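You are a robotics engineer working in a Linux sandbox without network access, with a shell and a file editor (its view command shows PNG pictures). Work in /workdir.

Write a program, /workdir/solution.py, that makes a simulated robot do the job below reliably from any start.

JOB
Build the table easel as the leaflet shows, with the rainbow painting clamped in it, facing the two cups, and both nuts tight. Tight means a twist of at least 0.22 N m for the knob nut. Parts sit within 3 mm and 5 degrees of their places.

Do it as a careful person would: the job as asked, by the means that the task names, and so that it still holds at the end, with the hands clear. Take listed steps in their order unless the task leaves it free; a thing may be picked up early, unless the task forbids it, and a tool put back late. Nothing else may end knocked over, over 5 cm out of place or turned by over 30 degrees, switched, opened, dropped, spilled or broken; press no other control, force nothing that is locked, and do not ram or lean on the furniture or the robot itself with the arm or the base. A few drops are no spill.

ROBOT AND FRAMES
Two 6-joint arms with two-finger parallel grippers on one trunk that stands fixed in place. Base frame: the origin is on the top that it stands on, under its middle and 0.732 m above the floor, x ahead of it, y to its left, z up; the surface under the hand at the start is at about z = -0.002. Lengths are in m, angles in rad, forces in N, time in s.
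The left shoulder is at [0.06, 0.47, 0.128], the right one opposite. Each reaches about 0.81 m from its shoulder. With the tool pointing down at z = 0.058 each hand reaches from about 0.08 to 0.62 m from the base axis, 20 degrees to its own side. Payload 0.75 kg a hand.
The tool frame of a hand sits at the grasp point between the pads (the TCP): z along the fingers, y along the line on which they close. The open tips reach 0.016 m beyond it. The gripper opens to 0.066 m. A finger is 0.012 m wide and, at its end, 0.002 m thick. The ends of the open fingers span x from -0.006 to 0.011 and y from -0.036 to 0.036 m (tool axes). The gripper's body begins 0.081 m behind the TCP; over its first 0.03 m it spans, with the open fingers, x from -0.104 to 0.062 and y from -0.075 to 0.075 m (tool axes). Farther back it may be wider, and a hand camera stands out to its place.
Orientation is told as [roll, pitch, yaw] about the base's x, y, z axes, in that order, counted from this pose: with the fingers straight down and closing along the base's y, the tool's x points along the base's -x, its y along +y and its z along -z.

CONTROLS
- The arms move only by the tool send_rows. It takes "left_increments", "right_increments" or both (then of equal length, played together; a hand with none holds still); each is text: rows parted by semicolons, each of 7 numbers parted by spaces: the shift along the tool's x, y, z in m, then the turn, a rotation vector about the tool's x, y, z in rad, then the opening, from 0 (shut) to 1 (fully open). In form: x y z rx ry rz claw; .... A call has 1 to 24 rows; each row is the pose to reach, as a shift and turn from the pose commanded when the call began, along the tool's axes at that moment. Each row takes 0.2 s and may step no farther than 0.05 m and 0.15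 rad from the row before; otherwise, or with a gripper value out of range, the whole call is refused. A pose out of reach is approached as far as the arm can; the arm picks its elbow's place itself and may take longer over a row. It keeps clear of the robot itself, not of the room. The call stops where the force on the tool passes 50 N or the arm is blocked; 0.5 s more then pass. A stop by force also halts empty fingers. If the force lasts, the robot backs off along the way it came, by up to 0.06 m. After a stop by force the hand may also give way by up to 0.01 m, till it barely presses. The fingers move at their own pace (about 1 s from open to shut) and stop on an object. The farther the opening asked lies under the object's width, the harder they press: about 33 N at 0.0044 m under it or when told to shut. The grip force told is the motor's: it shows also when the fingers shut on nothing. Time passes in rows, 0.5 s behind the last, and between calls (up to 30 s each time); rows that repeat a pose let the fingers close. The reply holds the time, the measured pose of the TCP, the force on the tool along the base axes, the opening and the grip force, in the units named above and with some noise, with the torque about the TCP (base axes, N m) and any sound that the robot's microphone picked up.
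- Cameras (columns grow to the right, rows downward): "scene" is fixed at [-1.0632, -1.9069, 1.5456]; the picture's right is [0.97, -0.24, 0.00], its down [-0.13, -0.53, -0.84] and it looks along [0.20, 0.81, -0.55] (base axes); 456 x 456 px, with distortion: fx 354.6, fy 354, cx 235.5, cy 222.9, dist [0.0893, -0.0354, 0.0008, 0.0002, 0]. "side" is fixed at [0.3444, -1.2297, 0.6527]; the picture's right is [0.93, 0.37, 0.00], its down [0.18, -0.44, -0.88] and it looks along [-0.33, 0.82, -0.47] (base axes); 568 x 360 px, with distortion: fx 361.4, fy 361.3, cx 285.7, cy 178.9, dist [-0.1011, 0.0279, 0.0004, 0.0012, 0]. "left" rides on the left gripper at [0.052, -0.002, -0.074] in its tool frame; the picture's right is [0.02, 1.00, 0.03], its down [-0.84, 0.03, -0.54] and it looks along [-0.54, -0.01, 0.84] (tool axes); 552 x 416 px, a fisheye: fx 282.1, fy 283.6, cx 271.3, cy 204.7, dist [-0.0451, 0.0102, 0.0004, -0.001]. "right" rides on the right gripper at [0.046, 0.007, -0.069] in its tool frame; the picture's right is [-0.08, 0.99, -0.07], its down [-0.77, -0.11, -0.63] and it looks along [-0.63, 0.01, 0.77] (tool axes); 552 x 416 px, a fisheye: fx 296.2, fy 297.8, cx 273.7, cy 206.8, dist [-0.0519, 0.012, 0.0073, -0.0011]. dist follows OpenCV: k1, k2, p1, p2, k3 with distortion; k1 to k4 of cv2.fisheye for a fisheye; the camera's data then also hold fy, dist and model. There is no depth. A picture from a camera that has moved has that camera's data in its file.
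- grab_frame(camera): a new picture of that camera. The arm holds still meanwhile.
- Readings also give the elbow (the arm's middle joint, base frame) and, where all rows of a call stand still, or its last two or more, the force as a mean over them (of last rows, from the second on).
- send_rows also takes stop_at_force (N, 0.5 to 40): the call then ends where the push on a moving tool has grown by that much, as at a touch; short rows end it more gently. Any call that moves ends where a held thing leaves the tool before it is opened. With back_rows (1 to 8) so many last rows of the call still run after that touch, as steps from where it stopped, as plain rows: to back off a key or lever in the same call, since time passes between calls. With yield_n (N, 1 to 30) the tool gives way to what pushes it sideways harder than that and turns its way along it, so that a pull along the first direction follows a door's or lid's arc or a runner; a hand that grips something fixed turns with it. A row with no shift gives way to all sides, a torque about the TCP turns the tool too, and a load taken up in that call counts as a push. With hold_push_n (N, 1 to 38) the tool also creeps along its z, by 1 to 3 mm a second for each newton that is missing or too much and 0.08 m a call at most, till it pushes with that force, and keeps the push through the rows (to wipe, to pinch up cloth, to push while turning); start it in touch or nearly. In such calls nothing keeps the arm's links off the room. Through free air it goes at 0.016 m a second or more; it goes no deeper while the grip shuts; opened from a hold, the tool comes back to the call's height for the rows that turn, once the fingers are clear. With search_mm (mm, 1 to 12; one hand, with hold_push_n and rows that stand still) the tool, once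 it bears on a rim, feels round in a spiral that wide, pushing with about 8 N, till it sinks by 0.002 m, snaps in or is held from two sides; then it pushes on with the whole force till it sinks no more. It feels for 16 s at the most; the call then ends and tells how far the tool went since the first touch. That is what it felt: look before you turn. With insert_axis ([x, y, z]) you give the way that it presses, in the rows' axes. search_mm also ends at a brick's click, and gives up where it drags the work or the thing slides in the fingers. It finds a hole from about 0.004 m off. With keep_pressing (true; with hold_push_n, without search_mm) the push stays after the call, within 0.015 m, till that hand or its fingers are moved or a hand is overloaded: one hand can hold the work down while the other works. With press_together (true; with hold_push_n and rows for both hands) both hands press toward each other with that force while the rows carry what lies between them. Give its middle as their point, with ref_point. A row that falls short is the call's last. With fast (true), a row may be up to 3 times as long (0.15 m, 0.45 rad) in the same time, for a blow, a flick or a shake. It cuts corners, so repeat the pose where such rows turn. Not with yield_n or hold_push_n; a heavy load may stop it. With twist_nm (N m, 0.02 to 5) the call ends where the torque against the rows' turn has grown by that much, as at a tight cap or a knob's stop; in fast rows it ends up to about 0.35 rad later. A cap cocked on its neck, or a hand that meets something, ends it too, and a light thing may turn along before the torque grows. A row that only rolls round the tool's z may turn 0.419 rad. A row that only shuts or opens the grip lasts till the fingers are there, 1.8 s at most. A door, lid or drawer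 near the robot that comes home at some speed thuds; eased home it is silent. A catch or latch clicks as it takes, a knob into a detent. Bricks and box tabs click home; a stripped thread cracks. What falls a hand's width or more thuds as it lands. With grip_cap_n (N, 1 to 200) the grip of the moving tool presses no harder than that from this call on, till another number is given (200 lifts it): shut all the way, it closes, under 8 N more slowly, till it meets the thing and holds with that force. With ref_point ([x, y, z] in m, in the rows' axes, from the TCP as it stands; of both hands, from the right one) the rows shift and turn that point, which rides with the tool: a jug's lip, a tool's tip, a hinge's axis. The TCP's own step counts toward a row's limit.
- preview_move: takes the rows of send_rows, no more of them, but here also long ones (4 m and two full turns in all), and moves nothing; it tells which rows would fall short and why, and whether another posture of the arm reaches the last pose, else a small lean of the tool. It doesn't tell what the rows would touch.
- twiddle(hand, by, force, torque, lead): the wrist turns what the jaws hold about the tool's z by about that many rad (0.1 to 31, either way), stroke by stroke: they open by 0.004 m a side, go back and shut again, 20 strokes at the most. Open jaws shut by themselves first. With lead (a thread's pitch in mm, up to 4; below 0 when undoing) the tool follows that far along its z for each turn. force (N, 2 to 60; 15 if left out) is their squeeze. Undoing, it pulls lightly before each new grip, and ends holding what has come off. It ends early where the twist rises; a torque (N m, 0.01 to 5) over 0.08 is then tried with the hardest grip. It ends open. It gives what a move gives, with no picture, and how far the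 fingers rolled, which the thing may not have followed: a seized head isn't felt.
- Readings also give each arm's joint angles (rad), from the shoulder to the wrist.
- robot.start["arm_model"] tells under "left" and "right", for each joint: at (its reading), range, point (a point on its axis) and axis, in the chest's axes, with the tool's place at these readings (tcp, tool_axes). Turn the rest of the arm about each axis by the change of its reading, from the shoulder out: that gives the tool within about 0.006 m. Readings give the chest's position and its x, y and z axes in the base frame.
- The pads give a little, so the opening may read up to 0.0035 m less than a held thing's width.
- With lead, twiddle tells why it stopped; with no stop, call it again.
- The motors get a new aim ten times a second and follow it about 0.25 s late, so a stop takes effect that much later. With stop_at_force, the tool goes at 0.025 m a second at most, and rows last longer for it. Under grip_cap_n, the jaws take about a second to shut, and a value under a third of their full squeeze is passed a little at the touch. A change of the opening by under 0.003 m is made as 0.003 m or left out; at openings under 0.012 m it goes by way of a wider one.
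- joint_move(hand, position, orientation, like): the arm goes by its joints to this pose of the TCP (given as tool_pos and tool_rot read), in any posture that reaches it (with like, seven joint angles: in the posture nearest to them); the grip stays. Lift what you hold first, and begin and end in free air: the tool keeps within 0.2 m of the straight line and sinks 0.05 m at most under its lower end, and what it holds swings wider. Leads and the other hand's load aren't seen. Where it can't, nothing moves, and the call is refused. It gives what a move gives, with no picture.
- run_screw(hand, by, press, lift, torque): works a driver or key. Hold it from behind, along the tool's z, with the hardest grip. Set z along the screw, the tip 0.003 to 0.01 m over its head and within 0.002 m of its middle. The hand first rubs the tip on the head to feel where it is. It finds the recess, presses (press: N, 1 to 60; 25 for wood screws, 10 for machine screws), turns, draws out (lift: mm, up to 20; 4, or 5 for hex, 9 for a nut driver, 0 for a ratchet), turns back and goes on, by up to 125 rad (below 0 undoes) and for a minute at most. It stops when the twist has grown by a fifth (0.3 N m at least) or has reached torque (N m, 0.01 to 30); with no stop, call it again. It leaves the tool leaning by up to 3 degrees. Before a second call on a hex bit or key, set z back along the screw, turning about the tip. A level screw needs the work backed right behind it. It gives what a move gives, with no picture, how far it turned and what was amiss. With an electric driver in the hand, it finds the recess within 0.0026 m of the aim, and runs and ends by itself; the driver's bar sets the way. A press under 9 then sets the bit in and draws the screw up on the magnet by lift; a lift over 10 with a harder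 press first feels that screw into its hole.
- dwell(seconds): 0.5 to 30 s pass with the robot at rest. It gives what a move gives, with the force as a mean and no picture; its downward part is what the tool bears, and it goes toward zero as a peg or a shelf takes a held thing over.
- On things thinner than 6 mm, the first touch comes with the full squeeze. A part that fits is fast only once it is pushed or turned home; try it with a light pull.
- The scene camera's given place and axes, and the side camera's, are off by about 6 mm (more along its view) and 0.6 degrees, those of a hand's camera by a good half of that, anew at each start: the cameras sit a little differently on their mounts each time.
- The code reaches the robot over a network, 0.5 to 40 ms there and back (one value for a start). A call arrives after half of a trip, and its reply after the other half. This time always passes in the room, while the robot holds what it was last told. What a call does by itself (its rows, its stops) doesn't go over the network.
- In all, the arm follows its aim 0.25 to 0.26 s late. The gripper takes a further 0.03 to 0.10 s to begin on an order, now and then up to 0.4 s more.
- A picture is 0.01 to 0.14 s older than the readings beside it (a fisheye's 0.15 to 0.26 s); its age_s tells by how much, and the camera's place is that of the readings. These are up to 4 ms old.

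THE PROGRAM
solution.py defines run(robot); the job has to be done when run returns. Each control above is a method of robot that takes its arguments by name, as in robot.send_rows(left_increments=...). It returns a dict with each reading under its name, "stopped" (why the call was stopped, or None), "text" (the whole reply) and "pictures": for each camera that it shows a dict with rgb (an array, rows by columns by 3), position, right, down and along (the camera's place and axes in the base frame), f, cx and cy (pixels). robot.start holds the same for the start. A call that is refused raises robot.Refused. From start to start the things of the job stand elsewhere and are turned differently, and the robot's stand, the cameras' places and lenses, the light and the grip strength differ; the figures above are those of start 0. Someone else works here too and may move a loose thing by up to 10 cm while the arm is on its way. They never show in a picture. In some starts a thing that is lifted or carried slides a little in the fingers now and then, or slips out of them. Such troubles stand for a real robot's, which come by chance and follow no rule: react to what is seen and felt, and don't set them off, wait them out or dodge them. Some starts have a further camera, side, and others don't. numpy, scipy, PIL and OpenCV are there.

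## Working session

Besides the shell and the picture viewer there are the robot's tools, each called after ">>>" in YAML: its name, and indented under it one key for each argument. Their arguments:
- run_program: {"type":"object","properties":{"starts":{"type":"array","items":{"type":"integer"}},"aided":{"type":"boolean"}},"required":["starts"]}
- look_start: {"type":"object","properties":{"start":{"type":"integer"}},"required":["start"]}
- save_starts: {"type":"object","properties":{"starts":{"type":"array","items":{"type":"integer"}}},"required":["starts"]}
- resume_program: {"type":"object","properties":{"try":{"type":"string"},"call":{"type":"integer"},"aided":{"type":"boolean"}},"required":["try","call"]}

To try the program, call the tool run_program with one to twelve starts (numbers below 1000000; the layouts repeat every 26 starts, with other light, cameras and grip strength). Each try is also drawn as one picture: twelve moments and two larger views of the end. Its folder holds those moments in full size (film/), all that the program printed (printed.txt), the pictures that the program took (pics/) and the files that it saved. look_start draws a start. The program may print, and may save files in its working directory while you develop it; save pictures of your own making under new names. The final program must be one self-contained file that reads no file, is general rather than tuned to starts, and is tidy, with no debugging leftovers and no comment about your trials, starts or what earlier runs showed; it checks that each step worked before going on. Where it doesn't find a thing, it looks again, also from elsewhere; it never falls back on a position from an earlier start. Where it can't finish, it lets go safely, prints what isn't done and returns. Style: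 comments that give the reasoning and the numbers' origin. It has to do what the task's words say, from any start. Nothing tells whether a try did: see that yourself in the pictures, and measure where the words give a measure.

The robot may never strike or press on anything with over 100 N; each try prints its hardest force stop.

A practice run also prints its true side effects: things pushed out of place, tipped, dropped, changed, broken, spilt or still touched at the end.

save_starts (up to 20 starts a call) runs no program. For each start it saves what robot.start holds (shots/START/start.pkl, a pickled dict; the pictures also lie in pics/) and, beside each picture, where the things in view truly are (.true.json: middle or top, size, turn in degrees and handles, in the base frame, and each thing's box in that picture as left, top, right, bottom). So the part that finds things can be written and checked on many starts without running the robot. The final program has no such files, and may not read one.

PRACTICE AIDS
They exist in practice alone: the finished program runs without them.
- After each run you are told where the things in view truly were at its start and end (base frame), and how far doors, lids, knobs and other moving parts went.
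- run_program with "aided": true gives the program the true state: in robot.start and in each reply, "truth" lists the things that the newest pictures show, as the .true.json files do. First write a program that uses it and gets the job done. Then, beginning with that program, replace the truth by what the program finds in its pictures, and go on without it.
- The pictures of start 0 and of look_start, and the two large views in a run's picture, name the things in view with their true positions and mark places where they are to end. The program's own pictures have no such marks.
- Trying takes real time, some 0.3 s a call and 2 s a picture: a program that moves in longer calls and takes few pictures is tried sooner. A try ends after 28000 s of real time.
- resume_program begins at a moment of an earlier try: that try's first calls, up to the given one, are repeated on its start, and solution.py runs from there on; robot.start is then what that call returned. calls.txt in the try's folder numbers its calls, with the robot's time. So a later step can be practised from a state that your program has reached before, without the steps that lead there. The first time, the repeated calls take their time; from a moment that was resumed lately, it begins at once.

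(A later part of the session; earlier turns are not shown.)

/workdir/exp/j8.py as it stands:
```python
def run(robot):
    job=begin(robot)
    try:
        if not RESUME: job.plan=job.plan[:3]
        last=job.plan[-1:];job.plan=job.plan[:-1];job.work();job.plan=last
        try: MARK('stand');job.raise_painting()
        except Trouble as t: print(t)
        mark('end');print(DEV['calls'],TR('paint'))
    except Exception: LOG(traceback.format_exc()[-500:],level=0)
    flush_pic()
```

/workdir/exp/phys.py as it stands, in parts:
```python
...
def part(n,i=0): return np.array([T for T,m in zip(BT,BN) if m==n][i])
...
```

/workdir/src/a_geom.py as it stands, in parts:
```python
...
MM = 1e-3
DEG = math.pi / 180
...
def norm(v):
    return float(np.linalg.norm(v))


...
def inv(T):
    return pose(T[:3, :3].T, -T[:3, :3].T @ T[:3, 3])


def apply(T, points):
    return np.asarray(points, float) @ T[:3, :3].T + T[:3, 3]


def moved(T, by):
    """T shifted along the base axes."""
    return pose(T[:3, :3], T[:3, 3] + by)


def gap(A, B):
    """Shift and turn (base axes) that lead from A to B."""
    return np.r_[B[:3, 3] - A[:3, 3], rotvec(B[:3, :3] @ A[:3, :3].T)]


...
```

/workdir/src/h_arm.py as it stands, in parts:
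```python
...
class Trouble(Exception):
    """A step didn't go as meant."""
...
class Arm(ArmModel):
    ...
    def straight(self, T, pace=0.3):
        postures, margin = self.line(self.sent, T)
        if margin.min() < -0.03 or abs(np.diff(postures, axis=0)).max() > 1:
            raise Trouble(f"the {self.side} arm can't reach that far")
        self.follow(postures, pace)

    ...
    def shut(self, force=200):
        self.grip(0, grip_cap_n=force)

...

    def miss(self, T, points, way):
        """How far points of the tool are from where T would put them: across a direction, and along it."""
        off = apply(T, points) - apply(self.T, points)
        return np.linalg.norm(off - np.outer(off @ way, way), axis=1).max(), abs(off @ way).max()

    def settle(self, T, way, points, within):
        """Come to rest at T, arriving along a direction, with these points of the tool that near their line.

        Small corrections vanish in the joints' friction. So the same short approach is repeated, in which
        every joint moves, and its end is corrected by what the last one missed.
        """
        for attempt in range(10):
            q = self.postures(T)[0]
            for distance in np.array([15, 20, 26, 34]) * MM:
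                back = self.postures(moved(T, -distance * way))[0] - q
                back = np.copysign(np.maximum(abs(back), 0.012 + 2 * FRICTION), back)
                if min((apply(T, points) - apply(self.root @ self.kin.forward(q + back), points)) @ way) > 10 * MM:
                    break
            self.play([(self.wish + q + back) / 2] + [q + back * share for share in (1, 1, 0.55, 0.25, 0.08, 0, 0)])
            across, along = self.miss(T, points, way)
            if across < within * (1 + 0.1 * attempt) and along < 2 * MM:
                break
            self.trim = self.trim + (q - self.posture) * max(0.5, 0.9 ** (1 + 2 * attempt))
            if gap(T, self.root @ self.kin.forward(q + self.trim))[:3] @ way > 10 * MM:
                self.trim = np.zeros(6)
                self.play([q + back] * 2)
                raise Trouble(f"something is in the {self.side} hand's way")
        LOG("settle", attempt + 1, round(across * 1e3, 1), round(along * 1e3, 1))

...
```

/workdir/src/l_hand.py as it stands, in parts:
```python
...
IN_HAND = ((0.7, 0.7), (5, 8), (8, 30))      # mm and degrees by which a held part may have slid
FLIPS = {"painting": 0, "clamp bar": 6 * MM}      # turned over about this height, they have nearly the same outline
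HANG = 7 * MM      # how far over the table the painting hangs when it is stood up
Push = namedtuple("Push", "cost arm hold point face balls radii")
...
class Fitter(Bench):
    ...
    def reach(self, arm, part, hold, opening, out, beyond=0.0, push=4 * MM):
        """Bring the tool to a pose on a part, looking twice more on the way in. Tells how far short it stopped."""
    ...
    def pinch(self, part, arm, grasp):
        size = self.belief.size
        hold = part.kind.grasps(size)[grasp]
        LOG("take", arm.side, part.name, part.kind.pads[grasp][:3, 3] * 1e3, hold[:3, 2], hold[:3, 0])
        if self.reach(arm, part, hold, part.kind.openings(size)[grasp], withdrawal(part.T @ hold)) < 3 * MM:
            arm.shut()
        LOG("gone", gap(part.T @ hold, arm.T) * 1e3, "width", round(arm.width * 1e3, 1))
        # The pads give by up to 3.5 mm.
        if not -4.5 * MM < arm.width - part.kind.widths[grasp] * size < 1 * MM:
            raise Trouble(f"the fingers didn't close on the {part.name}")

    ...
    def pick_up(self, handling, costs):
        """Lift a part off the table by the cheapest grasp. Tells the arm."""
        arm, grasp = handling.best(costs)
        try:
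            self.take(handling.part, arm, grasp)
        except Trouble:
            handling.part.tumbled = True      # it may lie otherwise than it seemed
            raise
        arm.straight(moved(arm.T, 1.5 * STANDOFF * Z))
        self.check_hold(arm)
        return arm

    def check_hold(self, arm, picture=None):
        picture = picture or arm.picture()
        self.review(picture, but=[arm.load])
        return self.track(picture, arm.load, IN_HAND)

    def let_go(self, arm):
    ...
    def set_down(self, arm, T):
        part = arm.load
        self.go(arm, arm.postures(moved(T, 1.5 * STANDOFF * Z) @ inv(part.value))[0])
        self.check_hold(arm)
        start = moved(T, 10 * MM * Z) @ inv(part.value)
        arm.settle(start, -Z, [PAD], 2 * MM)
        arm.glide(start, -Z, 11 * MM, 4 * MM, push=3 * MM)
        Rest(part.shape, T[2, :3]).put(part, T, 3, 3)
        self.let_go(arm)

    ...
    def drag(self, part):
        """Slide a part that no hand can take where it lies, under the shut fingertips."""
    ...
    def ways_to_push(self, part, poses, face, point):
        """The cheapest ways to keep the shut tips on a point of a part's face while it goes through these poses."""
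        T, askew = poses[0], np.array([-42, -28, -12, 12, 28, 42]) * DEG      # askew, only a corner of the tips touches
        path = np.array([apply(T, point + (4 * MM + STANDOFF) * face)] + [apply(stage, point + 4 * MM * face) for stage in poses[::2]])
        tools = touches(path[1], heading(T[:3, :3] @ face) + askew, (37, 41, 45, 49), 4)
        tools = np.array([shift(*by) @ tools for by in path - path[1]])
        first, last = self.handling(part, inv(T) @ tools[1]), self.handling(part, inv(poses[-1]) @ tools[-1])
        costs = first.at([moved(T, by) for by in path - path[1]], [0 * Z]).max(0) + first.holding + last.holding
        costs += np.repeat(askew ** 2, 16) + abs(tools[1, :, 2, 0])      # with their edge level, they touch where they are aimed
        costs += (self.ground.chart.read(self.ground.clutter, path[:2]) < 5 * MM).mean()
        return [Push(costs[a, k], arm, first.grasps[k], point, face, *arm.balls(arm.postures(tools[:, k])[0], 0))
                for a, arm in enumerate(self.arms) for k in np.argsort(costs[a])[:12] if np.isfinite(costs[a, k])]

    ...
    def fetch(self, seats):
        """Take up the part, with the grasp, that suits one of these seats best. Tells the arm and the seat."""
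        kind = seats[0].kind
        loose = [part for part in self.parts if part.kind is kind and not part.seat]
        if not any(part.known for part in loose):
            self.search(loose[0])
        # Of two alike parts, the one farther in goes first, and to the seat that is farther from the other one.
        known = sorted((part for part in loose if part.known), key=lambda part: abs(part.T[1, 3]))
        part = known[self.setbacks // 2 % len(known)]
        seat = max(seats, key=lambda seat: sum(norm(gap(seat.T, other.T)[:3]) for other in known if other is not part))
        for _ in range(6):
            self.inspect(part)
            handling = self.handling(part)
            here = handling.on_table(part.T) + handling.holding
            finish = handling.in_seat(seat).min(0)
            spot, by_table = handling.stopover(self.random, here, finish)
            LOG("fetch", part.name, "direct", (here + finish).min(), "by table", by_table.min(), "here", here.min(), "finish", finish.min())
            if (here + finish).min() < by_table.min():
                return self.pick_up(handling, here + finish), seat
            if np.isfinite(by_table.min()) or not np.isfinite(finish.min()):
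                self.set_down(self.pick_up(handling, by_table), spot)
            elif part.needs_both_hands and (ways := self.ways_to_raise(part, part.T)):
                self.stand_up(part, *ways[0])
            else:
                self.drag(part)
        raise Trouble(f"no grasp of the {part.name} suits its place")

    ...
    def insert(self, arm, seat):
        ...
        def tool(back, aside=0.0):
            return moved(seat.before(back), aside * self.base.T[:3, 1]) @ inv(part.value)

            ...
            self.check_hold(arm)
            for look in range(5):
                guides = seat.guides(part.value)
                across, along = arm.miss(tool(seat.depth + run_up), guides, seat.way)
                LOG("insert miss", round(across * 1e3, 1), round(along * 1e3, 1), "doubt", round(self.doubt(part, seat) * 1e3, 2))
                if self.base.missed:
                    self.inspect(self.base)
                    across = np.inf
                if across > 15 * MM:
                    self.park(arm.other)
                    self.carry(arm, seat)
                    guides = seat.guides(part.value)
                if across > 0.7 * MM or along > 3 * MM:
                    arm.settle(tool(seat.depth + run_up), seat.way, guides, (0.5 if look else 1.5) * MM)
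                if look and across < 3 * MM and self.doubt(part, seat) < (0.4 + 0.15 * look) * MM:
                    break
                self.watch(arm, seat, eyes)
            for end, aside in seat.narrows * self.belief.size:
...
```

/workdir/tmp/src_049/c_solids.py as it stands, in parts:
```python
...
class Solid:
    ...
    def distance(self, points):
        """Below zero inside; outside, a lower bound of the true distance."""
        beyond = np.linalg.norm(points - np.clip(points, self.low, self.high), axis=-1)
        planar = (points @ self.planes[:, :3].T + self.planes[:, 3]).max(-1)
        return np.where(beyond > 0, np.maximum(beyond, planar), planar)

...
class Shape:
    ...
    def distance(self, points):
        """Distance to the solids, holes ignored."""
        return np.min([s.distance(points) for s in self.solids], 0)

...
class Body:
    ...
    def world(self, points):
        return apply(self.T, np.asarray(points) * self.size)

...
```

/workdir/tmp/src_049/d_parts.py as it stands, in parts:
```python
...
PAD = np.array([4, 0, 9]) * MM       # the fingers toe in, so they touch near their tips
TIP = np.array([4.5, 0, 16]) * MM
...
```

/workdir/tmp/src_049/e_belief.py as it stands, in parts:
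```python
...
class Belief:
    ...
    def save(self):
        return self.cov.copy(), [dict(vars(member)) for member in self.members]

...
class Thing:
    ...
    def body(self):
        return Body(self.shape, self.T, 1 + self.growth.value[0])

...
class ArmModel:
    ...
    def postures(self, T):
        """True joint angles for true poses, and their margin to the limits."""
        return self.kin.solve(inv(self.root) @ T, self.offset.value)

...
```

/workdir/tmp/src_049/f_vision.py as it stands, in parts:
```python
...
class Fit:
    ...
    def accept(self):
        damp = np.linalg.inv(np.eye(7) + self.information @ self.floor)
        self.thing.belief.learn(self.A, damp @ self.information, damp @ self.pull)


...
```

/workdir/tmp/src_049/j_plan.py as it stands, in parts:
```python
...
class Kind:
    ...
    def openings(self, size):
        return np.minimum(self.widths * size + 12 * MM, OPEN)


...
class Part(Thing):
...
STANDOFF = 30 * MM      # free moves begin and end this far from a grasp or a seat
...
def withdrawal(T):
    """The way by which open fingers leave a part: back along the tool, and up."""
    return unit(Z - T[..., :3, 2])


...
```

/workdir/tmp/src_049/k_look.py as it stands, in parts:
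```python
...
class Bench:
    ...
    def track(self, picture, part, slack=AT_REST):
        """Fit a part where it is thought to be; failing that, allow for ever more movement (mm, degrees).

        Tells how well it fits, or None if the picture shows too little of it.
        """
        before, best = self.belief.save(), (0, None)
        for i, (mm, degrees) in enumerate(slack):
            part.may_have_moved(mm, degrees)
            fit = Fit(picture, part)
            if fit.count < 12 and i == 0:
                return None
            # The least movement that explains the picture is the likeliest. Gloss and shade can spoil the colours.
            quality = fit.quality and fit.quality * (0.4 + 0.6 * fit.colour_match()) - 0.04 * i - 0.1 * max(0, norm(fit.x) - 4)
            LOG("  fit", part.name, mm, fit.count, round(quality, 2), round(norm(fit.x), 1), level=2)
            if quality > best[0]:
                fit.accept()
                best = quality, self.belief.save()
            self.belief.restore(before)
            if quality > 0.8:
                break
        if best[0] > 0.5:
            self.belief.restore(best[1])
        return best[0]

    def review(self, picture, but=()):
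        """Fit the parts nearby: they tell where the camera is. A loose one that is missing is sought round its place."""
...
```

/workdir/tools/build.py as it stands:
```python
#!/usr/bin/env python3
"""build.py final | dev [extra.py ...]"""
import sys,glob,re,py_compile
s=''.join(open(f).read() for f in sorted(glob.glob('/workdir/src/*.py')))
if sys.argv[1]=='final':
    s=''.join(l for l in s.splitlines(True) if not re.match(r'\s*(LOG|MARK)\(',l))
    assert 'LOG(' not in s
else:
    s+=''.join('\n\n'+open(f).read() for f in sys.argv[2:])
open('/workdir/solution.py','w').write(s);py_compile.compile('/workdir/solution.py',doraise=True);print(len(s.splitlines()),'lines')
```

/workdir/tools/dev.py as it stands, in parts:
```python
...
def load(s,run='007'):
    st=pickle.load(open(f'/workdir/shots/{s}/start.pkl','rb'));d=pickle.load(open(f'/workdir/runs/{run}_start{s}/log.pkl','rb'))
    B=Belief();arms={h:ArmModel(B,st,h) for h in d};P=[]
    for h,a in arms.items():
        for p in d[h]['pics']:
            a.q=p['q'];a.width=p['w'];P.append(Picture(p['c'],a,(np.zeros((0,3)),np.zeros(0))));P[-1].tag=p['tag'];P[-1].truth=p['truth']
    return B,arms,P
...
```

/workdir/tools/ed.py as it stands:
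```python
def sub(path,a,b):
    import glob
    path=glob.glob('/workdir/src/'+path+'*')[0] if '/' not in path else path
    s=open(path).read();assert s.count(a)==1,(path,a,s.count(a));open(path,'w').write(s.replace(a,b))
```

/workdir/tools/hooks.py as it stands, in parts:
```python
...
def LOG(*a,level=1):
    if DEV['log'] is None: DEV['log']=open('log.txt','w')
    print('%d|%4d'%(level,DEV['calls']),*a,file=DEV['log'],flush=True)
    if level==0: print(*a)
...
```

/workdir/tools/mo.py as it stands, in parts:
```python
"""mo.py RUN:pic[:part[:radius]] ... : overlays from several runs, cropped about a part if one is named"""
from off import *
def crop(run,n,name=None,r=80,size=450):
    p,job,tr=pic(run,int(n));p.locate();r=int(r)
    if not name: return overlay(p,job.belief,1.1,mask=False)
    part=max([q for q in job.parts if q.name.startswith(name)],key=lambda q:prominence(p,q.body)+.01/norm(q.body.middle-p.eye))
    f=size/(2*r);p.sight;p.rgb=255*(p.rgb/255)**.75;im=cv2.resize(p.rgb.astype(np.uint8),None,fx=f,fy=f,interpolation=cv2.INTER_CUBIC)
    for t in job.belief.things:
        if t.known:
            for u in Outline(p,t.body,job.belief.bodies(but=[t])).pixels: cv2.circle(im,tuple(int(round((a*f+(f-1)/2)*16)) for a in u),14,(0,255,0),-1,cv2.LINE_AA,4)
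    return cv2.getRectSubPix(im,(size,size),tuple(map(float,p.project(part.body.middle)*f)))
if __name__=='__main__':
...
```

View /workdir/tmp/a.png

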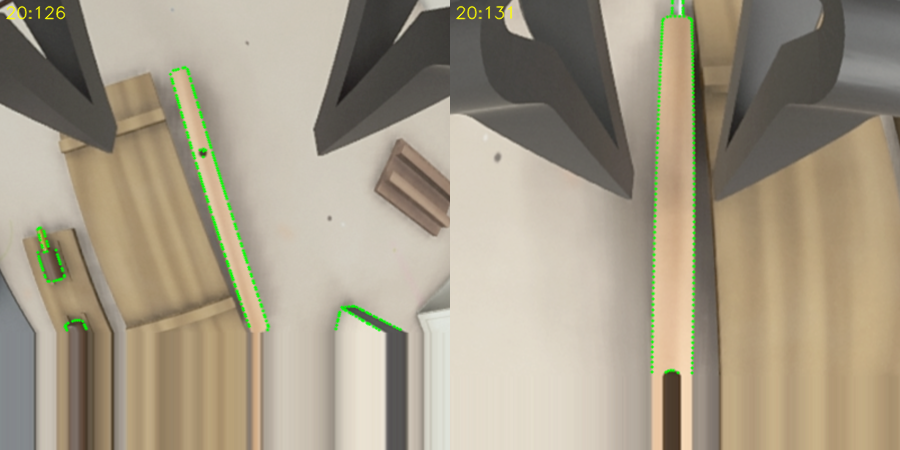

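```bash
cd /workdir && tools/lg 055_start114 947 964 2 | grep -vE " cand" | cut -c1-130;  tools/lg 055_start114 1075 1085 2 | grep -E "glide|PIC|fit peg"| cut -c1-130; tools/lg 055_start114 1186 1230 2 | grep -E "take|gone"; grep -n "peg" src/j_plan.py | head -20
```

```text
 947 PIC 145 left
 947   fit nut 0.1 65 0.92 1.5
 947   fit peg 0.1 53 0.85 1.4
 947   fit peg 0.1 68 0.79 4.3
 947   fit peg 3 69 0.81 3.4
 947 fetch peg direct 0.8122153481740799 by table 5.054648095911674 here 0.3357725165967079 finish 0.270814650742646
 947 take right peg [  6.26   0.   -13.  ] [-0.87  0.    0.5 ] [-0.5   0.   -0.87]
 953 PIC 146 right
 953   fit painting 0.1 46 0.79 2.6
 953   fit painting 3 45 0.75 1.6
 953   fit nut 0.1 50 0.91 0.9
 953   fit peg 0.1 59 0.79 0.7
 953   fit peg 3 59 0.72 0.4
 958 settle 5 1.2 0.2
 959 PIC 147 right
 959   fit nut 0.1 55 0.88 1.5
 959   fit peg 0.1 55 0.81 1.2
 960   glide 8.0 [-1.1  3.  -7.1  5.  -1.2 -0.1] [0.4, -7.7, 1.3]
 961   glide 16.0 [ -1.    3.4 -16.3  -0.9  -3.3   2.5] [-0.2, -7.1, 1.4]
 962   glide 24.0 [ -0.8   7.  -22.7   1.1  -2.7   1.5] [-0.4, -9.6, 0.7]
 963   glide 30.2 [ -0.6   9.6 -25.3   9.1  -4.4   2.3] [-1.0, -10.6, 3.5]
 964   glide 32.2 [ -1.3  10.  -25.   11.6  -2.5   5.9] [0.4, -9.7, 5.8]
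 964 gone [-0.72  2.21  3.96 11.56 -2.49  5.94] width 27.3
 964 TROUBLE the fingers didn't close on the peg
1079 PIC 168 left
1079   fit peg 0.1 67 0.81 0.5
1080 PIC 169 left
1080   fit peg 0.1 65 0.78 0.7
1080   fit peg 3 64 0.78 0.5
1081   glide 8.1 [ 0.   1.4 -6.5  0.8  4.7 -2.8] [0.0, -1.1, 2.5]
1082   glide 16.1 [ -0.    2.9 -14.9  -0.1   4.6  -2.7] [-1.5, -1.1, 2.1]
1083   glide 24.1 [  1.1   3.5 -23.6   6.3  -3.2   6.2] [0.9, -0.6, 2.4]
1084   glide 30.3 [  1.6   3.3 -26.9   5.4  -5.6   4.3] [0.5, 1.2, 10.4]
1085   glide 32.3 [  1.3   2.7 -26.3  -1.7  -4.2   5.6] [0.5, -0.5, 17.9]
1214 take left peg [  4.2   0.  -13. ] [-1.  0. -0.] [-0.  0.  1.]
1225 gone [  0.47  -3.45   3.44 -14.79  -1.06  -3.25] width 13.7
74:    # The tips have to pass a peg's axis, but stay above the rails of its cradle, 5 mm below that.
75:    # Where the hand has to lean across the cradle, it takes the peg by its ends.
76:    Kind("peg", PEG, [(X, 8, (1.5, 1)), (X, 0, (1, 1))], [Z], ring(24), [(0, 0, 19)],
175:    tip, peg, shoulder = SOCKET_FLOOR + np.array([STUD_TIP, PEG_HOLE, SHOULDER])
176:    ledge = peg + 8
184:             [Seat(base, "peg", (72 * side, 0, peg), 19, [(12, 0)], [upright], -side * X, frame(-side * X, Z), (0.5, 0.5, 1.5))
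```

```bash
cd /workdir && sed -n 1,314p src/j_plan.py
```

```text
# ----------------------------------------------------------------------------
# The kinds of parts: how they lie, where they are held, and where they go
# ----------------------------------------------------------------------------

def ring(count, axis=Z):
    return [turn(axis * 2 * math.pi * i / count) for i in range(count)]


class Kind:
    """rests: how such a part usually lies, on the bare table or on something.
    odd: its other axes that may be up after a fall.
    alike: turns that leave it the same. guides: its points that have to meet their counterparts, in mm.
    pinches: point, closing axis, width, the side that the fingers come from (or any), and a cost.
    From that side the tips end 7 mm past the point, however the hand leans.
    """

    def __init__(self, name, shape, rests, odd, alike, guides, pinches):
        self.name, self.shape, self.alike, self.guides = name, shape, np.array(alike), np.array(guides) * MM
        self.rests = [Rest(shape, *rest) for rest in rests]
        self.odd = [Rest(shape, up, 0, (1, 2), sum(self.alike[:, :3, :3] @ up @ up > 0.99) % 12) for up in odd]
        grasps, up = {}, self.rests[0].R[2]
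        level = [same for same in alike if abs(up @ same[:3, :3] @ up) > 0.99]      # the others would only tip the fingers
        for (point, closing, width, side, cost), same, sign in itertools.product(pinches, level, (1, -1)):
            square = pose(frame(np.roll(closing, 1), np.cross(sign * closing, np.roll(closing, 1))))
            for tool in ring(24, closing) @ square:
                across, _, ahead = -side @ tool[:3, :3]
                if ahead > -0.01:
                    T = same @ moved(tool, (point + side * (7 * ahead + 6 * abs(across) - 7)) * MM)
                    grasps[(T.round(5) + 0.0).tobytes()] = T, width * MM, cost
        self.pads, self.widths, self.costs = [np.array(column) for column in zip(*grasps.values())]

    def grasps(self, size):
        """The tool's pose in the part's axes for each grasp."""
        return scaled(self.pads, size) @ shift(*-PAD)

    def openings(self, size):
        return np.minimum(self.widths * size + 12 * MM, OPEN)


def scaled(T, size):
    T = np.array(T)
    T[..., :3, 3] *= size
    return T


FLAT, SAME, ANY = (0.3, 0.3), ring(1), np.zeros(3)
ENDS_AND_FACES = [a @ b for a in ring(2) for b in ring(2, X)]
MIDDLE, HOLES = [(0, 0, 0)], [(x, 0, 0) for x in POSTS]
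KINDS = {kind.name: kind for kind in (
    Kind("base", BASE, [(Z,)], [], SAME, MIDDLE,
         [((x, y, z), X, 22, Z, cost) for x in (-89.25, 89.25) for y, z, cost in ((54, 13, 0), (-75, 23, 1))]),
    Kind("clamp bar", CLAMP_BAR, [(unit((0, -10, 49)), 0, (1, 2)), (Z, -1, (3, 5))], [-Z, Y, -Y, X, -X], SAME, HOLES,
         [((x, -13, 9.5), Y, 54, Z, abs(x) / 100) for x in (0, -22, 22, -42, 42, -72, 72)]
         + [((x, -13, 2.5), Y, 54, -Z, 1) for x in (-72, 72)]
         + [((x, y, 6), Z, 12, np.sign(y) * Y, 1) for x in (-42, 42) for y in (7, -33)]),
    Kind("ledge", LEDGE, [(Z,)], [-Z, unit((0, -11, -29)), Y, -Y, X, -X], SAME, HOLES,
         [((x, 1.5, 24), Y, 25, Z, abs(x) / 40) for x in (0, -30, 30, -56, 56, -66, 66, -76, 76)]
         + [((x, -13, 6), Y, 54, -Z, 2) for x in (-72, 72)]
         + [((x, y, width / 2), Z, width, np.sign(y) * Y, 2) for x in (0, -76, 76) for y, width in ((7, 32), (-35, 21))]),
    Kind("painting", PAINTING, [(Z, 3, (4, 1)), (Y, 2, (3, 4), 2), (unit(3 * Y + Z), 1, (3, 5)), (-Y, 2, (3, 4))],
         [-Z, X, -X], SAME, [(x, 0, -51) for x in POSTS],
         [((x, 0, z), Y, 16, ANY, abs(x) / 100) for x in (0, -26, 26, -52, 52) for z in (-40, 0, 40) if z or abs(x) > 50]),
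    Kind("upright", UPRIGHT, [(X, 14, (4, 3)), (X, 2, (4, 3))], [Y], ring(2), MIDDLE,
         [(2 * side + z * Z, closing, width, side, (z - 115) ** 2 / 2000)
          for z in (60, 100, 115, 135, 160, 190) for closing, width, side in ((Y, 14, ANY), (X, 20, Y))]),
    Kind("foot rail", FOOT_RAIL, [(Z, 0, FLAT, 2)], [Y], ENDS_AND_FACES, HOLES,
         [((x, 0, 1.5), Y, 32, Z, x / 60) for x in (0, 30, 56, 66, 76)] + [((0, 4, 0), Z, 16, Y, 0)]),
    Kind("head rail", HEAD_RAIL, [(Z, 0, FLAT, 2)], [Y], ENDS_AND_FACES, HOLES,
         [((x, 0, 3.3), Y, 26, Z, x / 100) for x in (0, 20, 38)] + [((0, 3, 0), Z, 12, Y, 0)]),
    Kind("nut", NUT, [(Z, 0, FLAT, 0)], [-Z, X], ring(12), [(0, 0, -7)], [((0, 0, 3), Y, 30, Z, 0), ((0, 0, -2.5), Y, 30, -Z, 1)]),
    Kind("cup", CUP, [(Z, 0, FLAT, 0)], [-Z, X], ring(12), MIDDLE, [((0, 0, 22), Y, 36, ANY, 0), ((0, 0, 14), Y, 36, -Z, 1)]),
    # The tips have to pass a peg's axis, but stay above the rails of its cradle, 5 mm below that.
    # Where the hand has to lean across the cradle, it takes the peg by its ends.
    Kind("peg", PEG, [(X, 8, (1.5, 1)), (X, 0, (1, 1))], [Z], ring(24), [(0, 0, 19)],
         [((4.2, 0, -13), Y, 16, X, 0), ((1.8, 0, -2.5), Z, 43, X, 1)]),
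)}


class Part(Thing):
    def __init__(self, belief, kind):
        super().__init__(belief, kind.name, kind.shape)
        self.kind, self.seat, self.missed, self.tumbled = kind, None, False, False

    @property
    def rests(self):
        """The ways in which it may lie, going by what is known."""
        ups = self.kind.alike[:, :3, :3] @ self.T[2, :3]
        return [rest for rest in self.kind.odd if self.known and max(ups @ rest.R[2]) > 0.95] or self.kind.rests

    @property
    def needs_both_hands(self):
        return self.name == "painting" and abs(self.T[2, 1]) > 0.7

    def fall(self):
        """Till it has been seen again, a part that was lost counts as lying right below."""
        self.put(Rest(self.shape, self.T[2, :3]).at(self.body.middle[:2], 0, self.belief.size), spread(20, 20))
        self.tumbled = True


class Seat:
    """A part's place on the base, in mm, and the play that it has there. It goes in along way for depth mm.

    narrows are the stages that it has to pass before it may be let go: how far in each one ends, and how far
    toward the easel's back to aim in it. hosts are the seats of the parts that its guides meet (without any,
    that is the base). The uprights stand loosely and lean, and each seat goes along with its hosts.
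    """

    def __init__(self, base, name, place, depth, narrows, hosts=(), way=-Z, R=None, play=0.6, thread=0):
        self.base, self.kind, self.local, self.play = base, KINDS[name], pose(R, np.array(place) * MM), play
        self.length, self.narrows, self.below, self.local_way = depth * MM, np.array(narrows) * MM, hosts, way
        self.part, self.checked = None, False
        self.thread, self.strokes = thread * MM, 0       # the most that is left to screw down; it is 0 once tight

    @property
    def ideal(self):
        return self.base.T @ scaled(self.local, self.base.belief.size)

    @property
    def way(self):
        return self.base.T[:3, :3] @ self.local_way

    @property
    def depth(self):
        return self.length * self.base.belief.size

    def guides(self, T):
        return apply(T, self.kind.guides * self.base.belief.size)

    @property
    def hosts(self):
        return self.below if all(seat.part for seat in self.below) else []

    @property
    def T(self):
        if not self.hosts:
            return self.ideal
        ideal = self.guides(self.ideal)
        real = np.array([apply(host.part.T @ inv(host.ideal), point) for host, point in zip(self.hosts, ideal)])
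        return nudged(self.ideal, np.r_[(real - ideal).mean(0), skew(ideal, real - ideal) * Z])

    def jacobian(self):
        J, points = self.base.jacobian(), self.guides(self.ideal)
        if not self.hosts:
            return J
        moves = np.array([twists(shift(*-point))[:3] @ (host.part.jacobian() - J) for host, point in zip(self.hosts, points)])
        return J + twists(shift(*points.mean(0))) @ np.vstack([moves.mean(0), np.outer(Z, skew(points, moves))])

    def before(self, distance):
        """The part's pose this far short of home."""
        seat = copy.copy(self)
        seat.local = moved(self.local, -distance / self.base.belief.size * self.local_way)
        return seat.T

    def expect(self, distance):
        """Take the part to be this far short of home. Its far ends may be 1.5 mm off, and a nut anywhere on its thread."""
        play = spread(self.play + self.thread / (3 * MM) * Z, 1.5 * MM / self.kind.shape.radius / DEG)
        self.part.put(self.before(distance), play, self)

    def offset(self):
        """How far the part is short of home, how far it is off the way in, and how far it is turned."""
        off = gap(self.part.T, self.T)
        return off[:3] @ self.way, norm(np.cross(off[:3], self.way)), norm(off[3:])


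def skew(points, moves):
    """How far the line from the first point to the last turns about z when they move a little."""
    span = points[-1] - points[0]
    return np.cross(Z, span) @ (moves[-1] - moves[0]) / max(span @ span, 1e-9)


def leaflet_steps(base):
    """The seats, step by step. Each height follows from the parts below it."""
    tip, peg, shoulder = SOCKET_FLOOR + np.array([STUD_TIP, PEG_HOLE, SHOULDER])
    ledge = peg + 8
    groove, clamp = ledge + 14, ledge + 14 + 102
    past_shoulders = [(tip - shoulder + 10, 0)]
    past_wall_then_lip = [(5, -2), (14, 2)]       # the groove is only 2 mm wider than the painting is thick
    uprights = [Seat(base, "upright", (x, 0, SOCKET_FLOOR), BEAM_TOP - SOCKET_FLOOR, [(10, 0)], play=0.3) for x in POSTS]
    shelf = [Seat(base, "ledge", (0, 0, ledge), tip - ledge, past_shoulders, uprights)]
    steps = [uprights,
             [Seat(base, "foot rail", (0, 0, BEAM_TOP + 8), tip - BEAM_TOP, past_shoulders, uprights)],
             [Seat(base, "peg", (72 * side, 0, peg), 19, [(12, 0)], [upright], -side * X, frame(-side * X, Z), (0.5, 0.5, 1.5))
              for side, upright in zip((-1, 1), uprights)],
             shelf,
             [Seat(base, "painting", (0, -20, groove + 51), 18, past_wall_then_lip, shelf * 2, play=(1.5, 1, 0.5))],
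             [Seat(base, "clamp bar", (0, 0, clamp), tip - clamp, past_shoulders, uprights)],
             [Seat(base, "head rail", (0, 0, shoulder + 6), tip - shoulder, [(10, 0)], uprights)],
             [Seat(base, "nut", (x, 0, shoulder + 19), tip - shoulder - 12, [(5, 0)], [upright], thread=THREAD)
              for x, upright in zip(POSTS, uprights)],
             [Seat(base, "cup", (x, y, RECESS_FLOOR), TRAY_TOP - RECESS_FLOOR, [(5, 0)]) for x, y in RECESSES]]
    return {seats[0].kind.name: seats for seats in steps}


STANDOFF = 30 * MM      # free moves begin and end this far from a grasp or a seat
REGRASP = 3             # setting a part down to take it anew costs as much as a very poor grasp


def strain(margin):
    """The cost of working this near to a joint's limit."""
    return np.where(margin > 0.04, 0.05 / np.maximum(margin, 0.04), np.inf)


def withdrawal(T):
    """The way by which open fingers leave a part: back along the tool, and up."""
    return unit(Z - T[..., :3, 2])


class Handling:
    """Which arm takes a part and how, and where it has to be set down on the way to be taken anew.

    Costs are tables by arm and grasp; infinite means that it can't be done. The grasps are those of the
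    part's kind, unless other poses of the tool (in the part's axes) and an opening are given.
    """

    def __init__(self, part, arms, ground, grasps=None, opening=0.0):
        self.part, self.arms, self.ground, self.size = part, arms, ground, part.belief.size
        self.grasps, self.openings, costs = part.kind.grasps(self.size), part.kind.openings(self.size), part.kind.costs
        if grasps is not None:
            self.grasps, self.openings, costs = grasps, np.full(len(grasps), opening), np.zeros(len(grasps))
        self.spaces = [Space(arm, ground, but=[part], other_arm=False) for arm in arms]
        body, self.holding = Body(part.shape, np.eye(4), self.size), np.tile(costs, (len(arms), 1)).astype(float)
        for (a, arm), g in itertools.product(enumerate(arms), range(len(self.grasps))):
            balls = arm.hand_balls(self.openings[g])
            if (body.distance(apply(self.grasps[g], balls[:, :3])) < balls[:, 3] + 1 * MM).any():
                self.holding[a, g] = np.inf

    def at(self, poses, shifts, allowed=None):
        """Costs of holding the part at each of these poses and at these shifts from it, and of letting go there."""
        allowed = np.isfinite(self.holding if allowed is None else self.holding + allowed)
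        costs = np.full((len(poses), *allowed.shape), np.inf)
        for (a, space), opening in itertools.product(enumerate(self.spaces), set(self.openings)):
            g = np.flatnonzero(allowed[a] & (self.openings == opening))
            if not len(g):
                continue
            tools = (np.array(poses)[:, None] @ self.grasps[g]).reshape(-1, 4, 4)
            _, first, same = np.unique(tools.reshape(-1, 16).round(4) + 0.0, axis=0, return_index=True, return_inverse=True)
            tools = np.array([tools[first]] * (len(shifts) + 3))
            tools[3:, :, :3, 3] += np.array(shifts)[:, None]
            tools[1:3, :, :3, 3] += np.multiply.outer([0.4 * STANDOFF, STANDOFF], withdrawal(tools[0]))
            postures, margin = space.arm.postures(tools)
            cost = strain(margin.min(0)) + np.where(np.ptp(postures, axis=0).max(1) > 2, np.inf, 0)
            gaps = np.full(len(cost), 1.0)
            for stage in postures:
                k = np.flatnonzero(np.isfinite(cost) & (gaps > 1.2 * MM))
                if len(k):
                    gaps[k] = np.minimum(gaps[k], space.clearance(stage[k], opening, reaching_in=True))
            cost += np.where(gaps > 1.2 * MM, 1 * MM / np.maximum(gaps, MM), np.inf)
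            lack = -space.arm.kin.elbow_room(tools[0])
            for k in np.flatnonzero(np.isfinite(cost) & (lack > 0)):
                cost[k] += lack[k] / (20 * MM) if space.arm.allowed(postures[0, k], opening) else np.inf
            costs[:, a, g] = cost[same.ravel()].reshape(len(poses), -1)
        return costs

    def slant(self, poses):
        """On the table, a grasp from straight above is the surest."""
        return 1 + (np.array(poses)[:, None] @ self.grasps)[:, None, :, 2, 2]

    def on_table(self, T, allowed=None):
        return (self.at([T], [1.5 * STANDOFF * Z], allowed) + self.slant([T]))[0]

    def in_seat(self, seat, allowed=None):
        """Costs for each of the part's alike poses in a seat."""
        back = np.linspace(0, seat.depth + STANDOFF, 3 + int(seat.depth / 0.03))[1:]
        return self.at(seat.T @ self.part.kind.alike, np.outer(back, -seat.way), allowed)

    def spots(self, random, keep_out=()):
        """Poses in which the part could be set down, and the costs of holding it there going by reach alone."""
        chart, part = self.ground.chart, self.part
        room = self.ground.gaps(self.ground.room, [*part.belief.bodies(but=[part]), *keep_out])
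        free = chart.grid[(room > 20 * MM) & (abs(chart.grid - [0.3, 0]) < [0.25, 0.5]).all(2)]
        # It is put on an odd side only where it may have to be turned over, and then at a cost.
        rests = part.kind.rests[:1] + part.kind.odd * bool(part.parent or part.rests != part.kind.rests)
        rests = [Rest(part.shape, rest.R[2]) for rest in rests]
        poses = np.array([rests[i % len(rests)].at(xy, random.uniform(0, 2 * math.pi), self.size)
                          for i, xy in enumerate(random.choice(free, 3000))])
        outline = part.shape.sparse * self.size @ poses[:, :3, :3].transpose(0, 2, 1) + poses[:, None, :3, 3]
        room = chart.read(room, outline).min(1)
        k = np.flatnonzero(room > 12 * MM)[:500]
        costs = np.full((len(k), *self.holding.shape), np.inf)
        for a, arm in enumerate(self.arms):
            tools, balls = poses[k, None] @ self.grasps, arm.hand_balls(OPEN)
            ok = np.isfinite(self.holding[a]) & (tools[..., 2, 2] < 0.1)
            ok[ok] = (tools[ok][:, 2, :3] @ balls[:, :3].T + tools[ok][:, 2, 3:] - balls[:, 3]).min(1) > 1.2 * MM
            costs[:, a][ok] = strain(np.minimum(*[arm.postures(shift(z=up) @ tools[ok])[1] for up in (0, 0.06)]) - 0.04)
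        far = np.linalg.norm(poses[k, :2, 3] - part.T[:2, 3], axis=1)
        return poses[k], costs + self.slant(poses[k]) + (15 * MM / room[k] + far + (k % len(rests) > 0))[:, None, None]

    def stopover(self, random, here=0.0, finish=0.0, keep_out=()):
        """The best spot to set the part down on, and the costs of going by way of it.

        here and finish are the costs of taking it up now and of its last move; it may need three spots in all.
        Whether the hand has room is slow to work out, so that is done only for the spot that seems best so far.
        """
        (poses, spots), tried = self.spots(random, keep_out), []
        while len(tried) < 80:
            to_go = finish
            for _ in range(3):
                onward = spots + REGRASP + (spots + self.holding + to_go).min((1, 2), keepdims=True)
                to_go = np.minimum(finish, onward.min(0))
            k = (here + onward).min((1, 2)).argmin()
            if k in tried:
                return poses[k], here + onward[k]
            tried.append(k)
            spots[k] = np.maximum(spots[k], self.on_table(poses[k], spots[k]))
        return None, self.holding + np.inf

    def best(self, costs):
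        """The arm and the grasp that cost least."""
        if not np.isfinite(costs.min()):
            raise Trouble(f"no hand has a way to handle the {self.part.name}")
        a, grasp = np.unravel_index(costs.argmin(), costs.shape)
        return self.arms[a], grasp
```

```bash
cd /workdir && cat > tmp/e.py <<'EOF'
from ed import sub
sub('l_','''        if self.reach(arm, part, hold, part.kind.openings(size)[grasp], withdrawal(part.T @ hold)) < 3 * MM:
            arm.shut()
''','''        short = self.reach(arm, part, hold, part.kind.openings(size)[grasp], withdrawal(part.T @ hold))
        if short > 2 * MM:
            arm.wish = arm.posture      # a finger has come down on a board
        if short < 7 * MM:      # the tips still reach the point to be held
            arm.shut()
''')
sub('l_','''        arm.straight(moved(arm.T, 1.5 * STANDOFF * Z))
        self.check_hold(arm)
        return arm
''','''        arm.straight(moved(arm.T, 1.5 * STANDOFF * Z))
        self.check_hold(arm)
        arm.load.tries = 0
        return arm
''')
sub('l_','''        picture = picture or arm.picture()
        self.review(picture, but=[arm.load])
        return self.track(picture, arm.load, IN_HAND)
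''','''        """See how the load sits in the fingers. Only the hand's own camera sees it well enough to follow a long slide."""
        picture = picture or arm.picture()
        self.review(picture, but=[arm.load])
        if picture.arm is arm:
            self.track(picture, arm.load, IN_HAND)
        elif (self.track(picture, arm.load, IN_HAND[:2]) or 0) < 0.5:
            self.check_hold(arm)
''')
sub('l_','''        start = moved(T, 10 * MM * Z) @ inv(part.value)
''','''        start = moved(T, 10 * MM * Z) @ inv(part.value)
        if norm(gap(arm.T, start)[3:]) > SWING:
            raise Trouble(f"the {part.name} has turned in the fingers")
''')
sub('l_','''HANG = 7''','''SWING = 7 * DEG      # near things, the hand turns no farther than this without a new plan
HANG = 7''')
sub('l_','''                if across > 15 * MM:
''','''                if across > 15 * MM or norm(gap(arm.T, tool(seat.depth))[3:]) > SWING:
''')
sub('l_','''point + (4 * MM + STANDOFF) * face)]''','''point + 2 * STANDOFF * face)]''')
sub('l_','''            if (here + finish).min() < by_table.min():
                return self.pick_up(handling, here + finish), seat
            if np.isfinite''','''            part.tries += 1
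            if part.tries % 5 == 0 and part.body.world(part.shape.corners)[:, 2].min() < 3 * MM:
                self.drag(part)      # something unseen is in the way there
            elif (here + finish).min() < by_table.min():
                return self.pick_up(handling, here + finish), seat
            elif np.isfinite''')
sub('j_','''class Part(Thing):
''','''class Part(Thing):
    tries = 0      # how often it has been gone for since it was last lifted

''')
sub('k_','''            if fit.count < 12 and i == 0:
                return None
''','''            if i == 0 and (expected := fit.count) < 12:
                return None
''')
sub('k_','''            LOG("  fit", part.name, mm, fit.count, round(quality, 2), round(norm(fit.x), 1), level=2)
            if quality > best[0]:
                fit.accept()
                best = quality, self.belief.save()
''','''            quality *= min(1, fit.count / (0.85 * expected))      # a fit that slinks out of sight proves little
            LOG("  fit", part.name, mm, fit.count, round(quality, 2), round(norm(fit.x), 1), level=2)
            if quality > best[0]:
                fit.accept()
                if all(arm.touches_load() for arm in self.arms if arm.load is part):
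                    best = quality, self.belief.save()
''')
sub('h_','''    def miss(self, T, points, way):''','''    def touches_load(self):
        pads = [[point + side * self.width / 2 * Y for point in (PAD, TIP)] for side in (-1, 1)]
        return self.load.body.distance(apply(self.T, np.array(pads))).min(1).max() < 6 * MM

    def miss(self, T, points, way):''')
sub('h_','''            q = self.postures(T)[0]
            for distance''','''            q, margin = self.postures(T)
            if margin < -0.03 or norm(gap(self.T, T)[:3]) > 70 * MM or norm(gap(self.T, T)[3:]) > 25 * DEG:
                raise Trouble(f"the {self.side} hand's goal has moved too far")
            for distance''')
EOF
tools/py tmp/e.py; grep -n "check_hold" src/*.py | grep -v "def " | cut -c1-120; grep -n "^TIP\|^PAD\|PAD, TIP\|PAD =" src/*.py; grep -n "def apply" -A3 src/a_geom.py; tools/lq 055_start8 660 860 | grep -v cand | cut -c1-130 | head -40
```

```text
src/l_hand.py:78:        self.check_hold(arm)
src/l_hand.py:89:            self.check_hold(arm)
src/l_hand.py:101:        self.check_hold(arm)
src/l_hand.py:261:        self.check_hold(arm, picture)
src/l_hand.py:301:            self.check_hold(arm)
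src/d_parts.py:54:PAD = np.array([4, 0, 9]) * MM       # the fingers toe in, so they touch near their tips
src/d_parts.py:55:TIP = np.array([4.5, 0, 16]) * MM
src/h_arm.py:146:        pads = [[point + side * self.width / 2 * Y for point in (PAD, TIP)] for side in (-1, 1)]
65:def apply(T, points):
66-    return np.asarray(points, float) @ T[:3, :3].T + T[:3, 3]
67-
68-
 668 identified painting True [317.95 45.76 7.2 ] [-0. 1. 0.] [([0.31, 0.04, 0.00], -89.0, 90)]
 668 fetch painting direct inf by table inf here inf finish 0.12
 668 stand up left [1. 0. 0.] [ 0.17 -0.73 -0.66 0.28 0.12 0.02]
 677 stand up right [-1. -0. -0.] [-0.14 0.59 -0.8 0.29 -0.03 0.02]
 694 tip [-0. -3. 1.] [-9. 2. -9.] [([0.30, 0.04, 0.00], -87.0, 90)]
 702 missing peg 0.01 False [ 31.04 106.35]
 702 missing peg 0.2 True [0. 0.]
 704 missing peg 0.17 True [0. 0.]
 709 identified painting True [309.91 47.71 7.06] [ 0. 1. -0.] [([0.30, 0.04, 0.00], -87.0, 90)]
 709 fetch painting direct inf by table inf here inf finish 0.12
 709 stand up left [1. 0. 0.] [-0.11 -0.75 -0.66 0.27 0.12 0.02]
 714 missing peg 0.05 True [0. 0.]
 718 missing peg 0.06 True [0. 0.]
 723 stand up right [-1. -0. -0.] [-0.16 0.58 -0.8 0.29 -0.03 0.02]
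 726 missing peg 0.15 True [0. 0.]
 736 missing peg 0.19 True [0. 0.]
 753 tip [-1. 2. 1.] [-14. -1. -24.] [([0.31, 0.04, 0.00], -92.0, 90)]
 757 TROUBLE no grasp of the painting suits its place
 761 missing peg 0.03 True [0. 0.]
 768 identified painting True [311.98 46.94 7.69] [0.01 1. 0. ] [([0.31, 0.04, 0.00], -92.0, 90)]
 770 fetch painting direct inf by table inf here inf finish 0.11
 770 stand up left [1. 0. 0.] [ 0.14 -0.74 -0.66 0.28 0.12 0.02]
 773 missing peg 0.2 True [0. 0.]
 780 stand up right [-1. -0. -0.] [-0.11 0.59 -0.8 0.28 -0.03 0.02]
 783 missing peg 0.18 True [0. 0.]
 791 missing peg 0.17 True [0. 0.]
 800 tip [-1. -0. 1.] [-17. 5. -10.] [([0.30, 0.04, 0.00], -93.0, 90)]
 813 missing peg 0.07 True [0. 0.]
 816 identified painting True [304.89 47.8 7.11] [-0. 1. -0.01] [([0.30, 0.04, 0.00], -93.0, 90)]
 816 fetch painting direct inf by table inf here inf finish 0.11
 816 stand up left [1. 0. 0.] [ 0.12 -0.7 -0.71 0.28 0.13 0.02]
 827 stand up right [-1. -0. -0.] [-0.1 0.59 -0.8 0.27 -0.02 0.02]
 848 tip [-0. 1. 3.] [-15. 6. -14.] [([0.30, 0.04, 0.00], -95.0, 90)]
 859 missing peg 0.26 True [0. 0.]
```

```bash
cd /workdir && grep -c "SWING" src/l_hand.py && tools/lg 055_start8 709 753 | grep -E "PIC|settle" | tr '\n' ';'; cat tools/lay.py | head -5; ls runs/055_start8/film | head -20
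```

```text
3
 709 PIC 117 left; 714 PIC 118 left; 717 settle 3 0.6 0.5; 718 PIC 119 left; 726 PIC 120 right; 735 settle 9 1.5 0.5; 736 PIC 121 right; 744 settle 8 1.6 0.0;"""lay.py starts : top views from the truth"""
exec(open('/workdir/tools/dev.py').read())
ims=[];S=[int(a) for a in sys.argv[1:]]
for s in S:
    im=np.full((430,700,3),255,np.uint8);P=lambda p:(int(350-p[1]*500),int(390-p[0]*500))
00_0s.png
01_83s.png
02_149s.png
03_225s.png
04_351s.png
05_542s.png
06_826s.png
07_1075s.png
08_1326s.png
09_1552s.png
10_1916s.png
11_2346s.png
```

```bash
cd /workdir && tools/py tools/mo.py 055_start8:117 055_start8:121 && python3 tools/build.py dev tools/hooks.py exp/j8.py && tools/res "050_start20:145" exp/j8.py
```

```text
2773 lines
2776 lines
```

View /workdir/tmp/a.png

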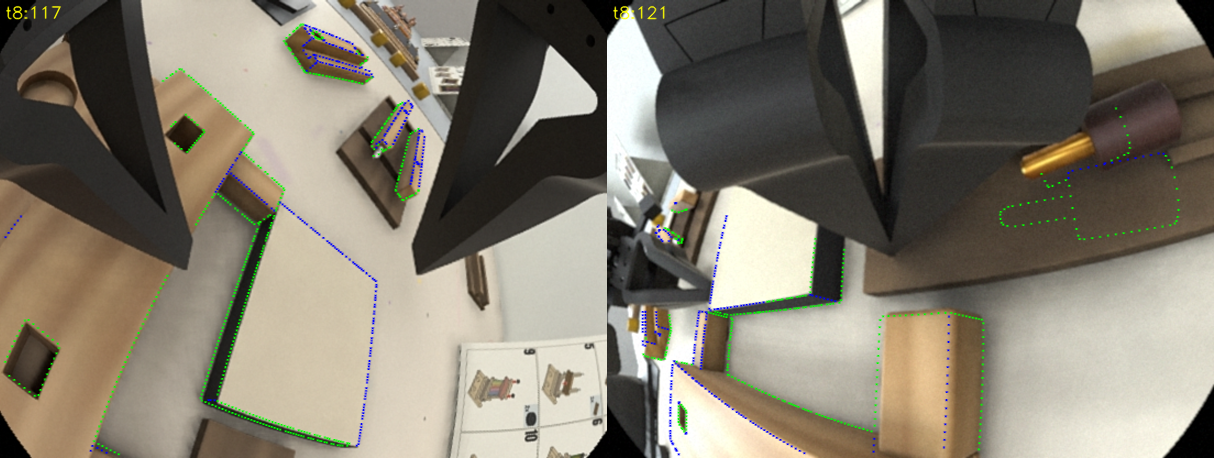

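>>> resume_program:
  try: "050_start20"
  call: 145
  aided: true

```text
start 20: the program ran to its end; ended at 760 s after 259 calls; force stops 0; side effects: none; picture: runs/056_start20/film.png
truly, at the start (base frame, m): easel base middle [0.328, 0.06, 0.015], turned -67.0 degrees; upright middle [0.292, 0.394, 0.023], turned 167.0 degrees; upright middle [0.362, 0.393, 0.016], turned 125.0 degrees; ledge peg middle [0.228, 0.428, 0.013], turned 169.0 degrees; ledge peg middle [0.213, 0.348, 0.013], turned -11.0 degrees; foot rail middle [0.19, -0.288, 0.005], turned 94.0 degrees; ledge middle [0.302, -0.235, 0.013], turned -92.0 degrees; rainbow painting middle [0.459, 0.259, 0.005], turned -67.0 degrees; clamp bar middle [0.383, -0.237, 0.012], turned -86.0 degrees; head rail middle [0.569, -0.368, 0.003], turned -169.0 degrees; steel cup middle [0.344, -0.456, 0.012], turned -7.0 degrees; steel cup middle [0.206, -0.473, 0.012], turned -163.0 degrees; knob nut middle [0.14, 0.18, 0.004], turned 0.0 degrees; knob nut middle [0.15, 0.011, 0.004], turned -21.0 degrees; clamp rest middle [0.384, -0.217, 0.004], turned -91.0 degrees; leaflet middle [0.561, -0.028, 0.13], turned -90.0 degrees
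truly, at the end (base frame, m): easel base middle [0.233, 0.005, 0.015], turned -89.0 degrees; upright middle [0.277, 0.399, 0.023], turned -3.0 degrees; upright middle [0.355, 0.387, 0.007], turned 125.0 degrees; ledge peg middle [0.213, 0.348, 0.013], turned -11.0 degrees; foot rail middle [0.19, -0.288, 0.005], turned 94.0 degrees; ledge middle [0.302, -0.235, 0.013], turned -92.0 degrees; rainbow painting middle [0.38, 0.013, 0.005], turned -70.0 degrees; clamp bar middle [0.383, -0.237, 0.012], turned -86.0 degrees; head rail middle [0.569, -0.368, 0.003], turned -169.0 degrees; steel cup middle [0.344, -0.456, 0.012], turned -7.0 degrees; steel cup middle [0.206, -0.473, 0.012], turned -163.0 degrees; knob nut middle [0.14, 0.18, 0.004], turned 0.0 degrees; knob nut middle [0.047, 0.251, 0.004], turned -59.0 degrees; leaflet middle [0.561, -0.028, 0.13], turned -90.0 degrees; clamp rest middle [0.384, -0.217, 0.004], turned -91.0 degrees; upright board middle [0.298, 0.406, 0.005], turned -103.0 degrees
no grasp of the painting suits its place
404 [([0.38, 0.013, 0.005], -70.0, 90)]
```

```bash
cd /workdir && tools/lq 056_start20 0 2000 | grep -v cand | cut -c1-150 | head -70
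```

```text
 154 identified painting True [463.69 259.67 8.68] [0. 1. 0.01] [([0.45, 0.25, 0.00], -67.0, 90)]
 156 fetch painting direct inf by table inf here inf finish 0.12
 188 drag left painting [ -78.98 -35.1 0. -80.91 -184.91 0. ] [-0.09 -0.15 -0.98]
 211 missing upright 0.06 True [0. 0.]
 214 identified painting True [388.47 81.28 7.44] [ 0. 1. -0.] [([0.38, 0.08, 0.00], -70.0, 90)]
 214 fetch painting direct inf by table inf here inf finish 0.12
 238 drag left painting [ -2.73 -47.89 0. -32.49 -75.26 0. ] [-0. -0.17 -0.98]
 265 identified painting True [367.08 9.78 7.34] [0. 1. 0.] [([0.36, 0.01, 0.00], -70.0, 90)]
 265 fetch painting direct inf by table inf here inf finish 0.12
 279 drag right painting [ 16.65 0.29 0. 11.33 -43.2 0. ] [ 0.09 0.15 -0.98]
 310 identified painting True [376.66 -30.57 7.25] [0. 1. 0.] [([0.37, -0.03, 0.00], -70.0, 90)]
 310 fetch painting direct inf by table inf here inf finish 0.12
 314 drag right painting [-9.54 17.41 0. -5.83 40.24 0. ] [ 0.09 0.15 -0.98]
 342 identified painting True [373.93 9.09 7.57] [ 0.01 1. -0. ] [([0.36, 0.01, 0.00], -70.0, 90)]
 342 fetch painting direct inf by table inf here inf finish 0.12
 355 drag right painting [ 11.65 -13.76 0. 6.98 -47.28 0. ] [ 0.09 0.15 -0.98]
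 383 identified painting True [377.38 -30.92 7.57] [ 0.01 1. -0.01] [([0.37, -0.03, 0.00], -70.0, 90)]
 383 fetch painting direct inf by table inf here inf finish 0.12
 387 drag right painting [-1.45 12.06 0. 6.29 42.81 0. ] [ 0.09 0.15 -0.98]
```

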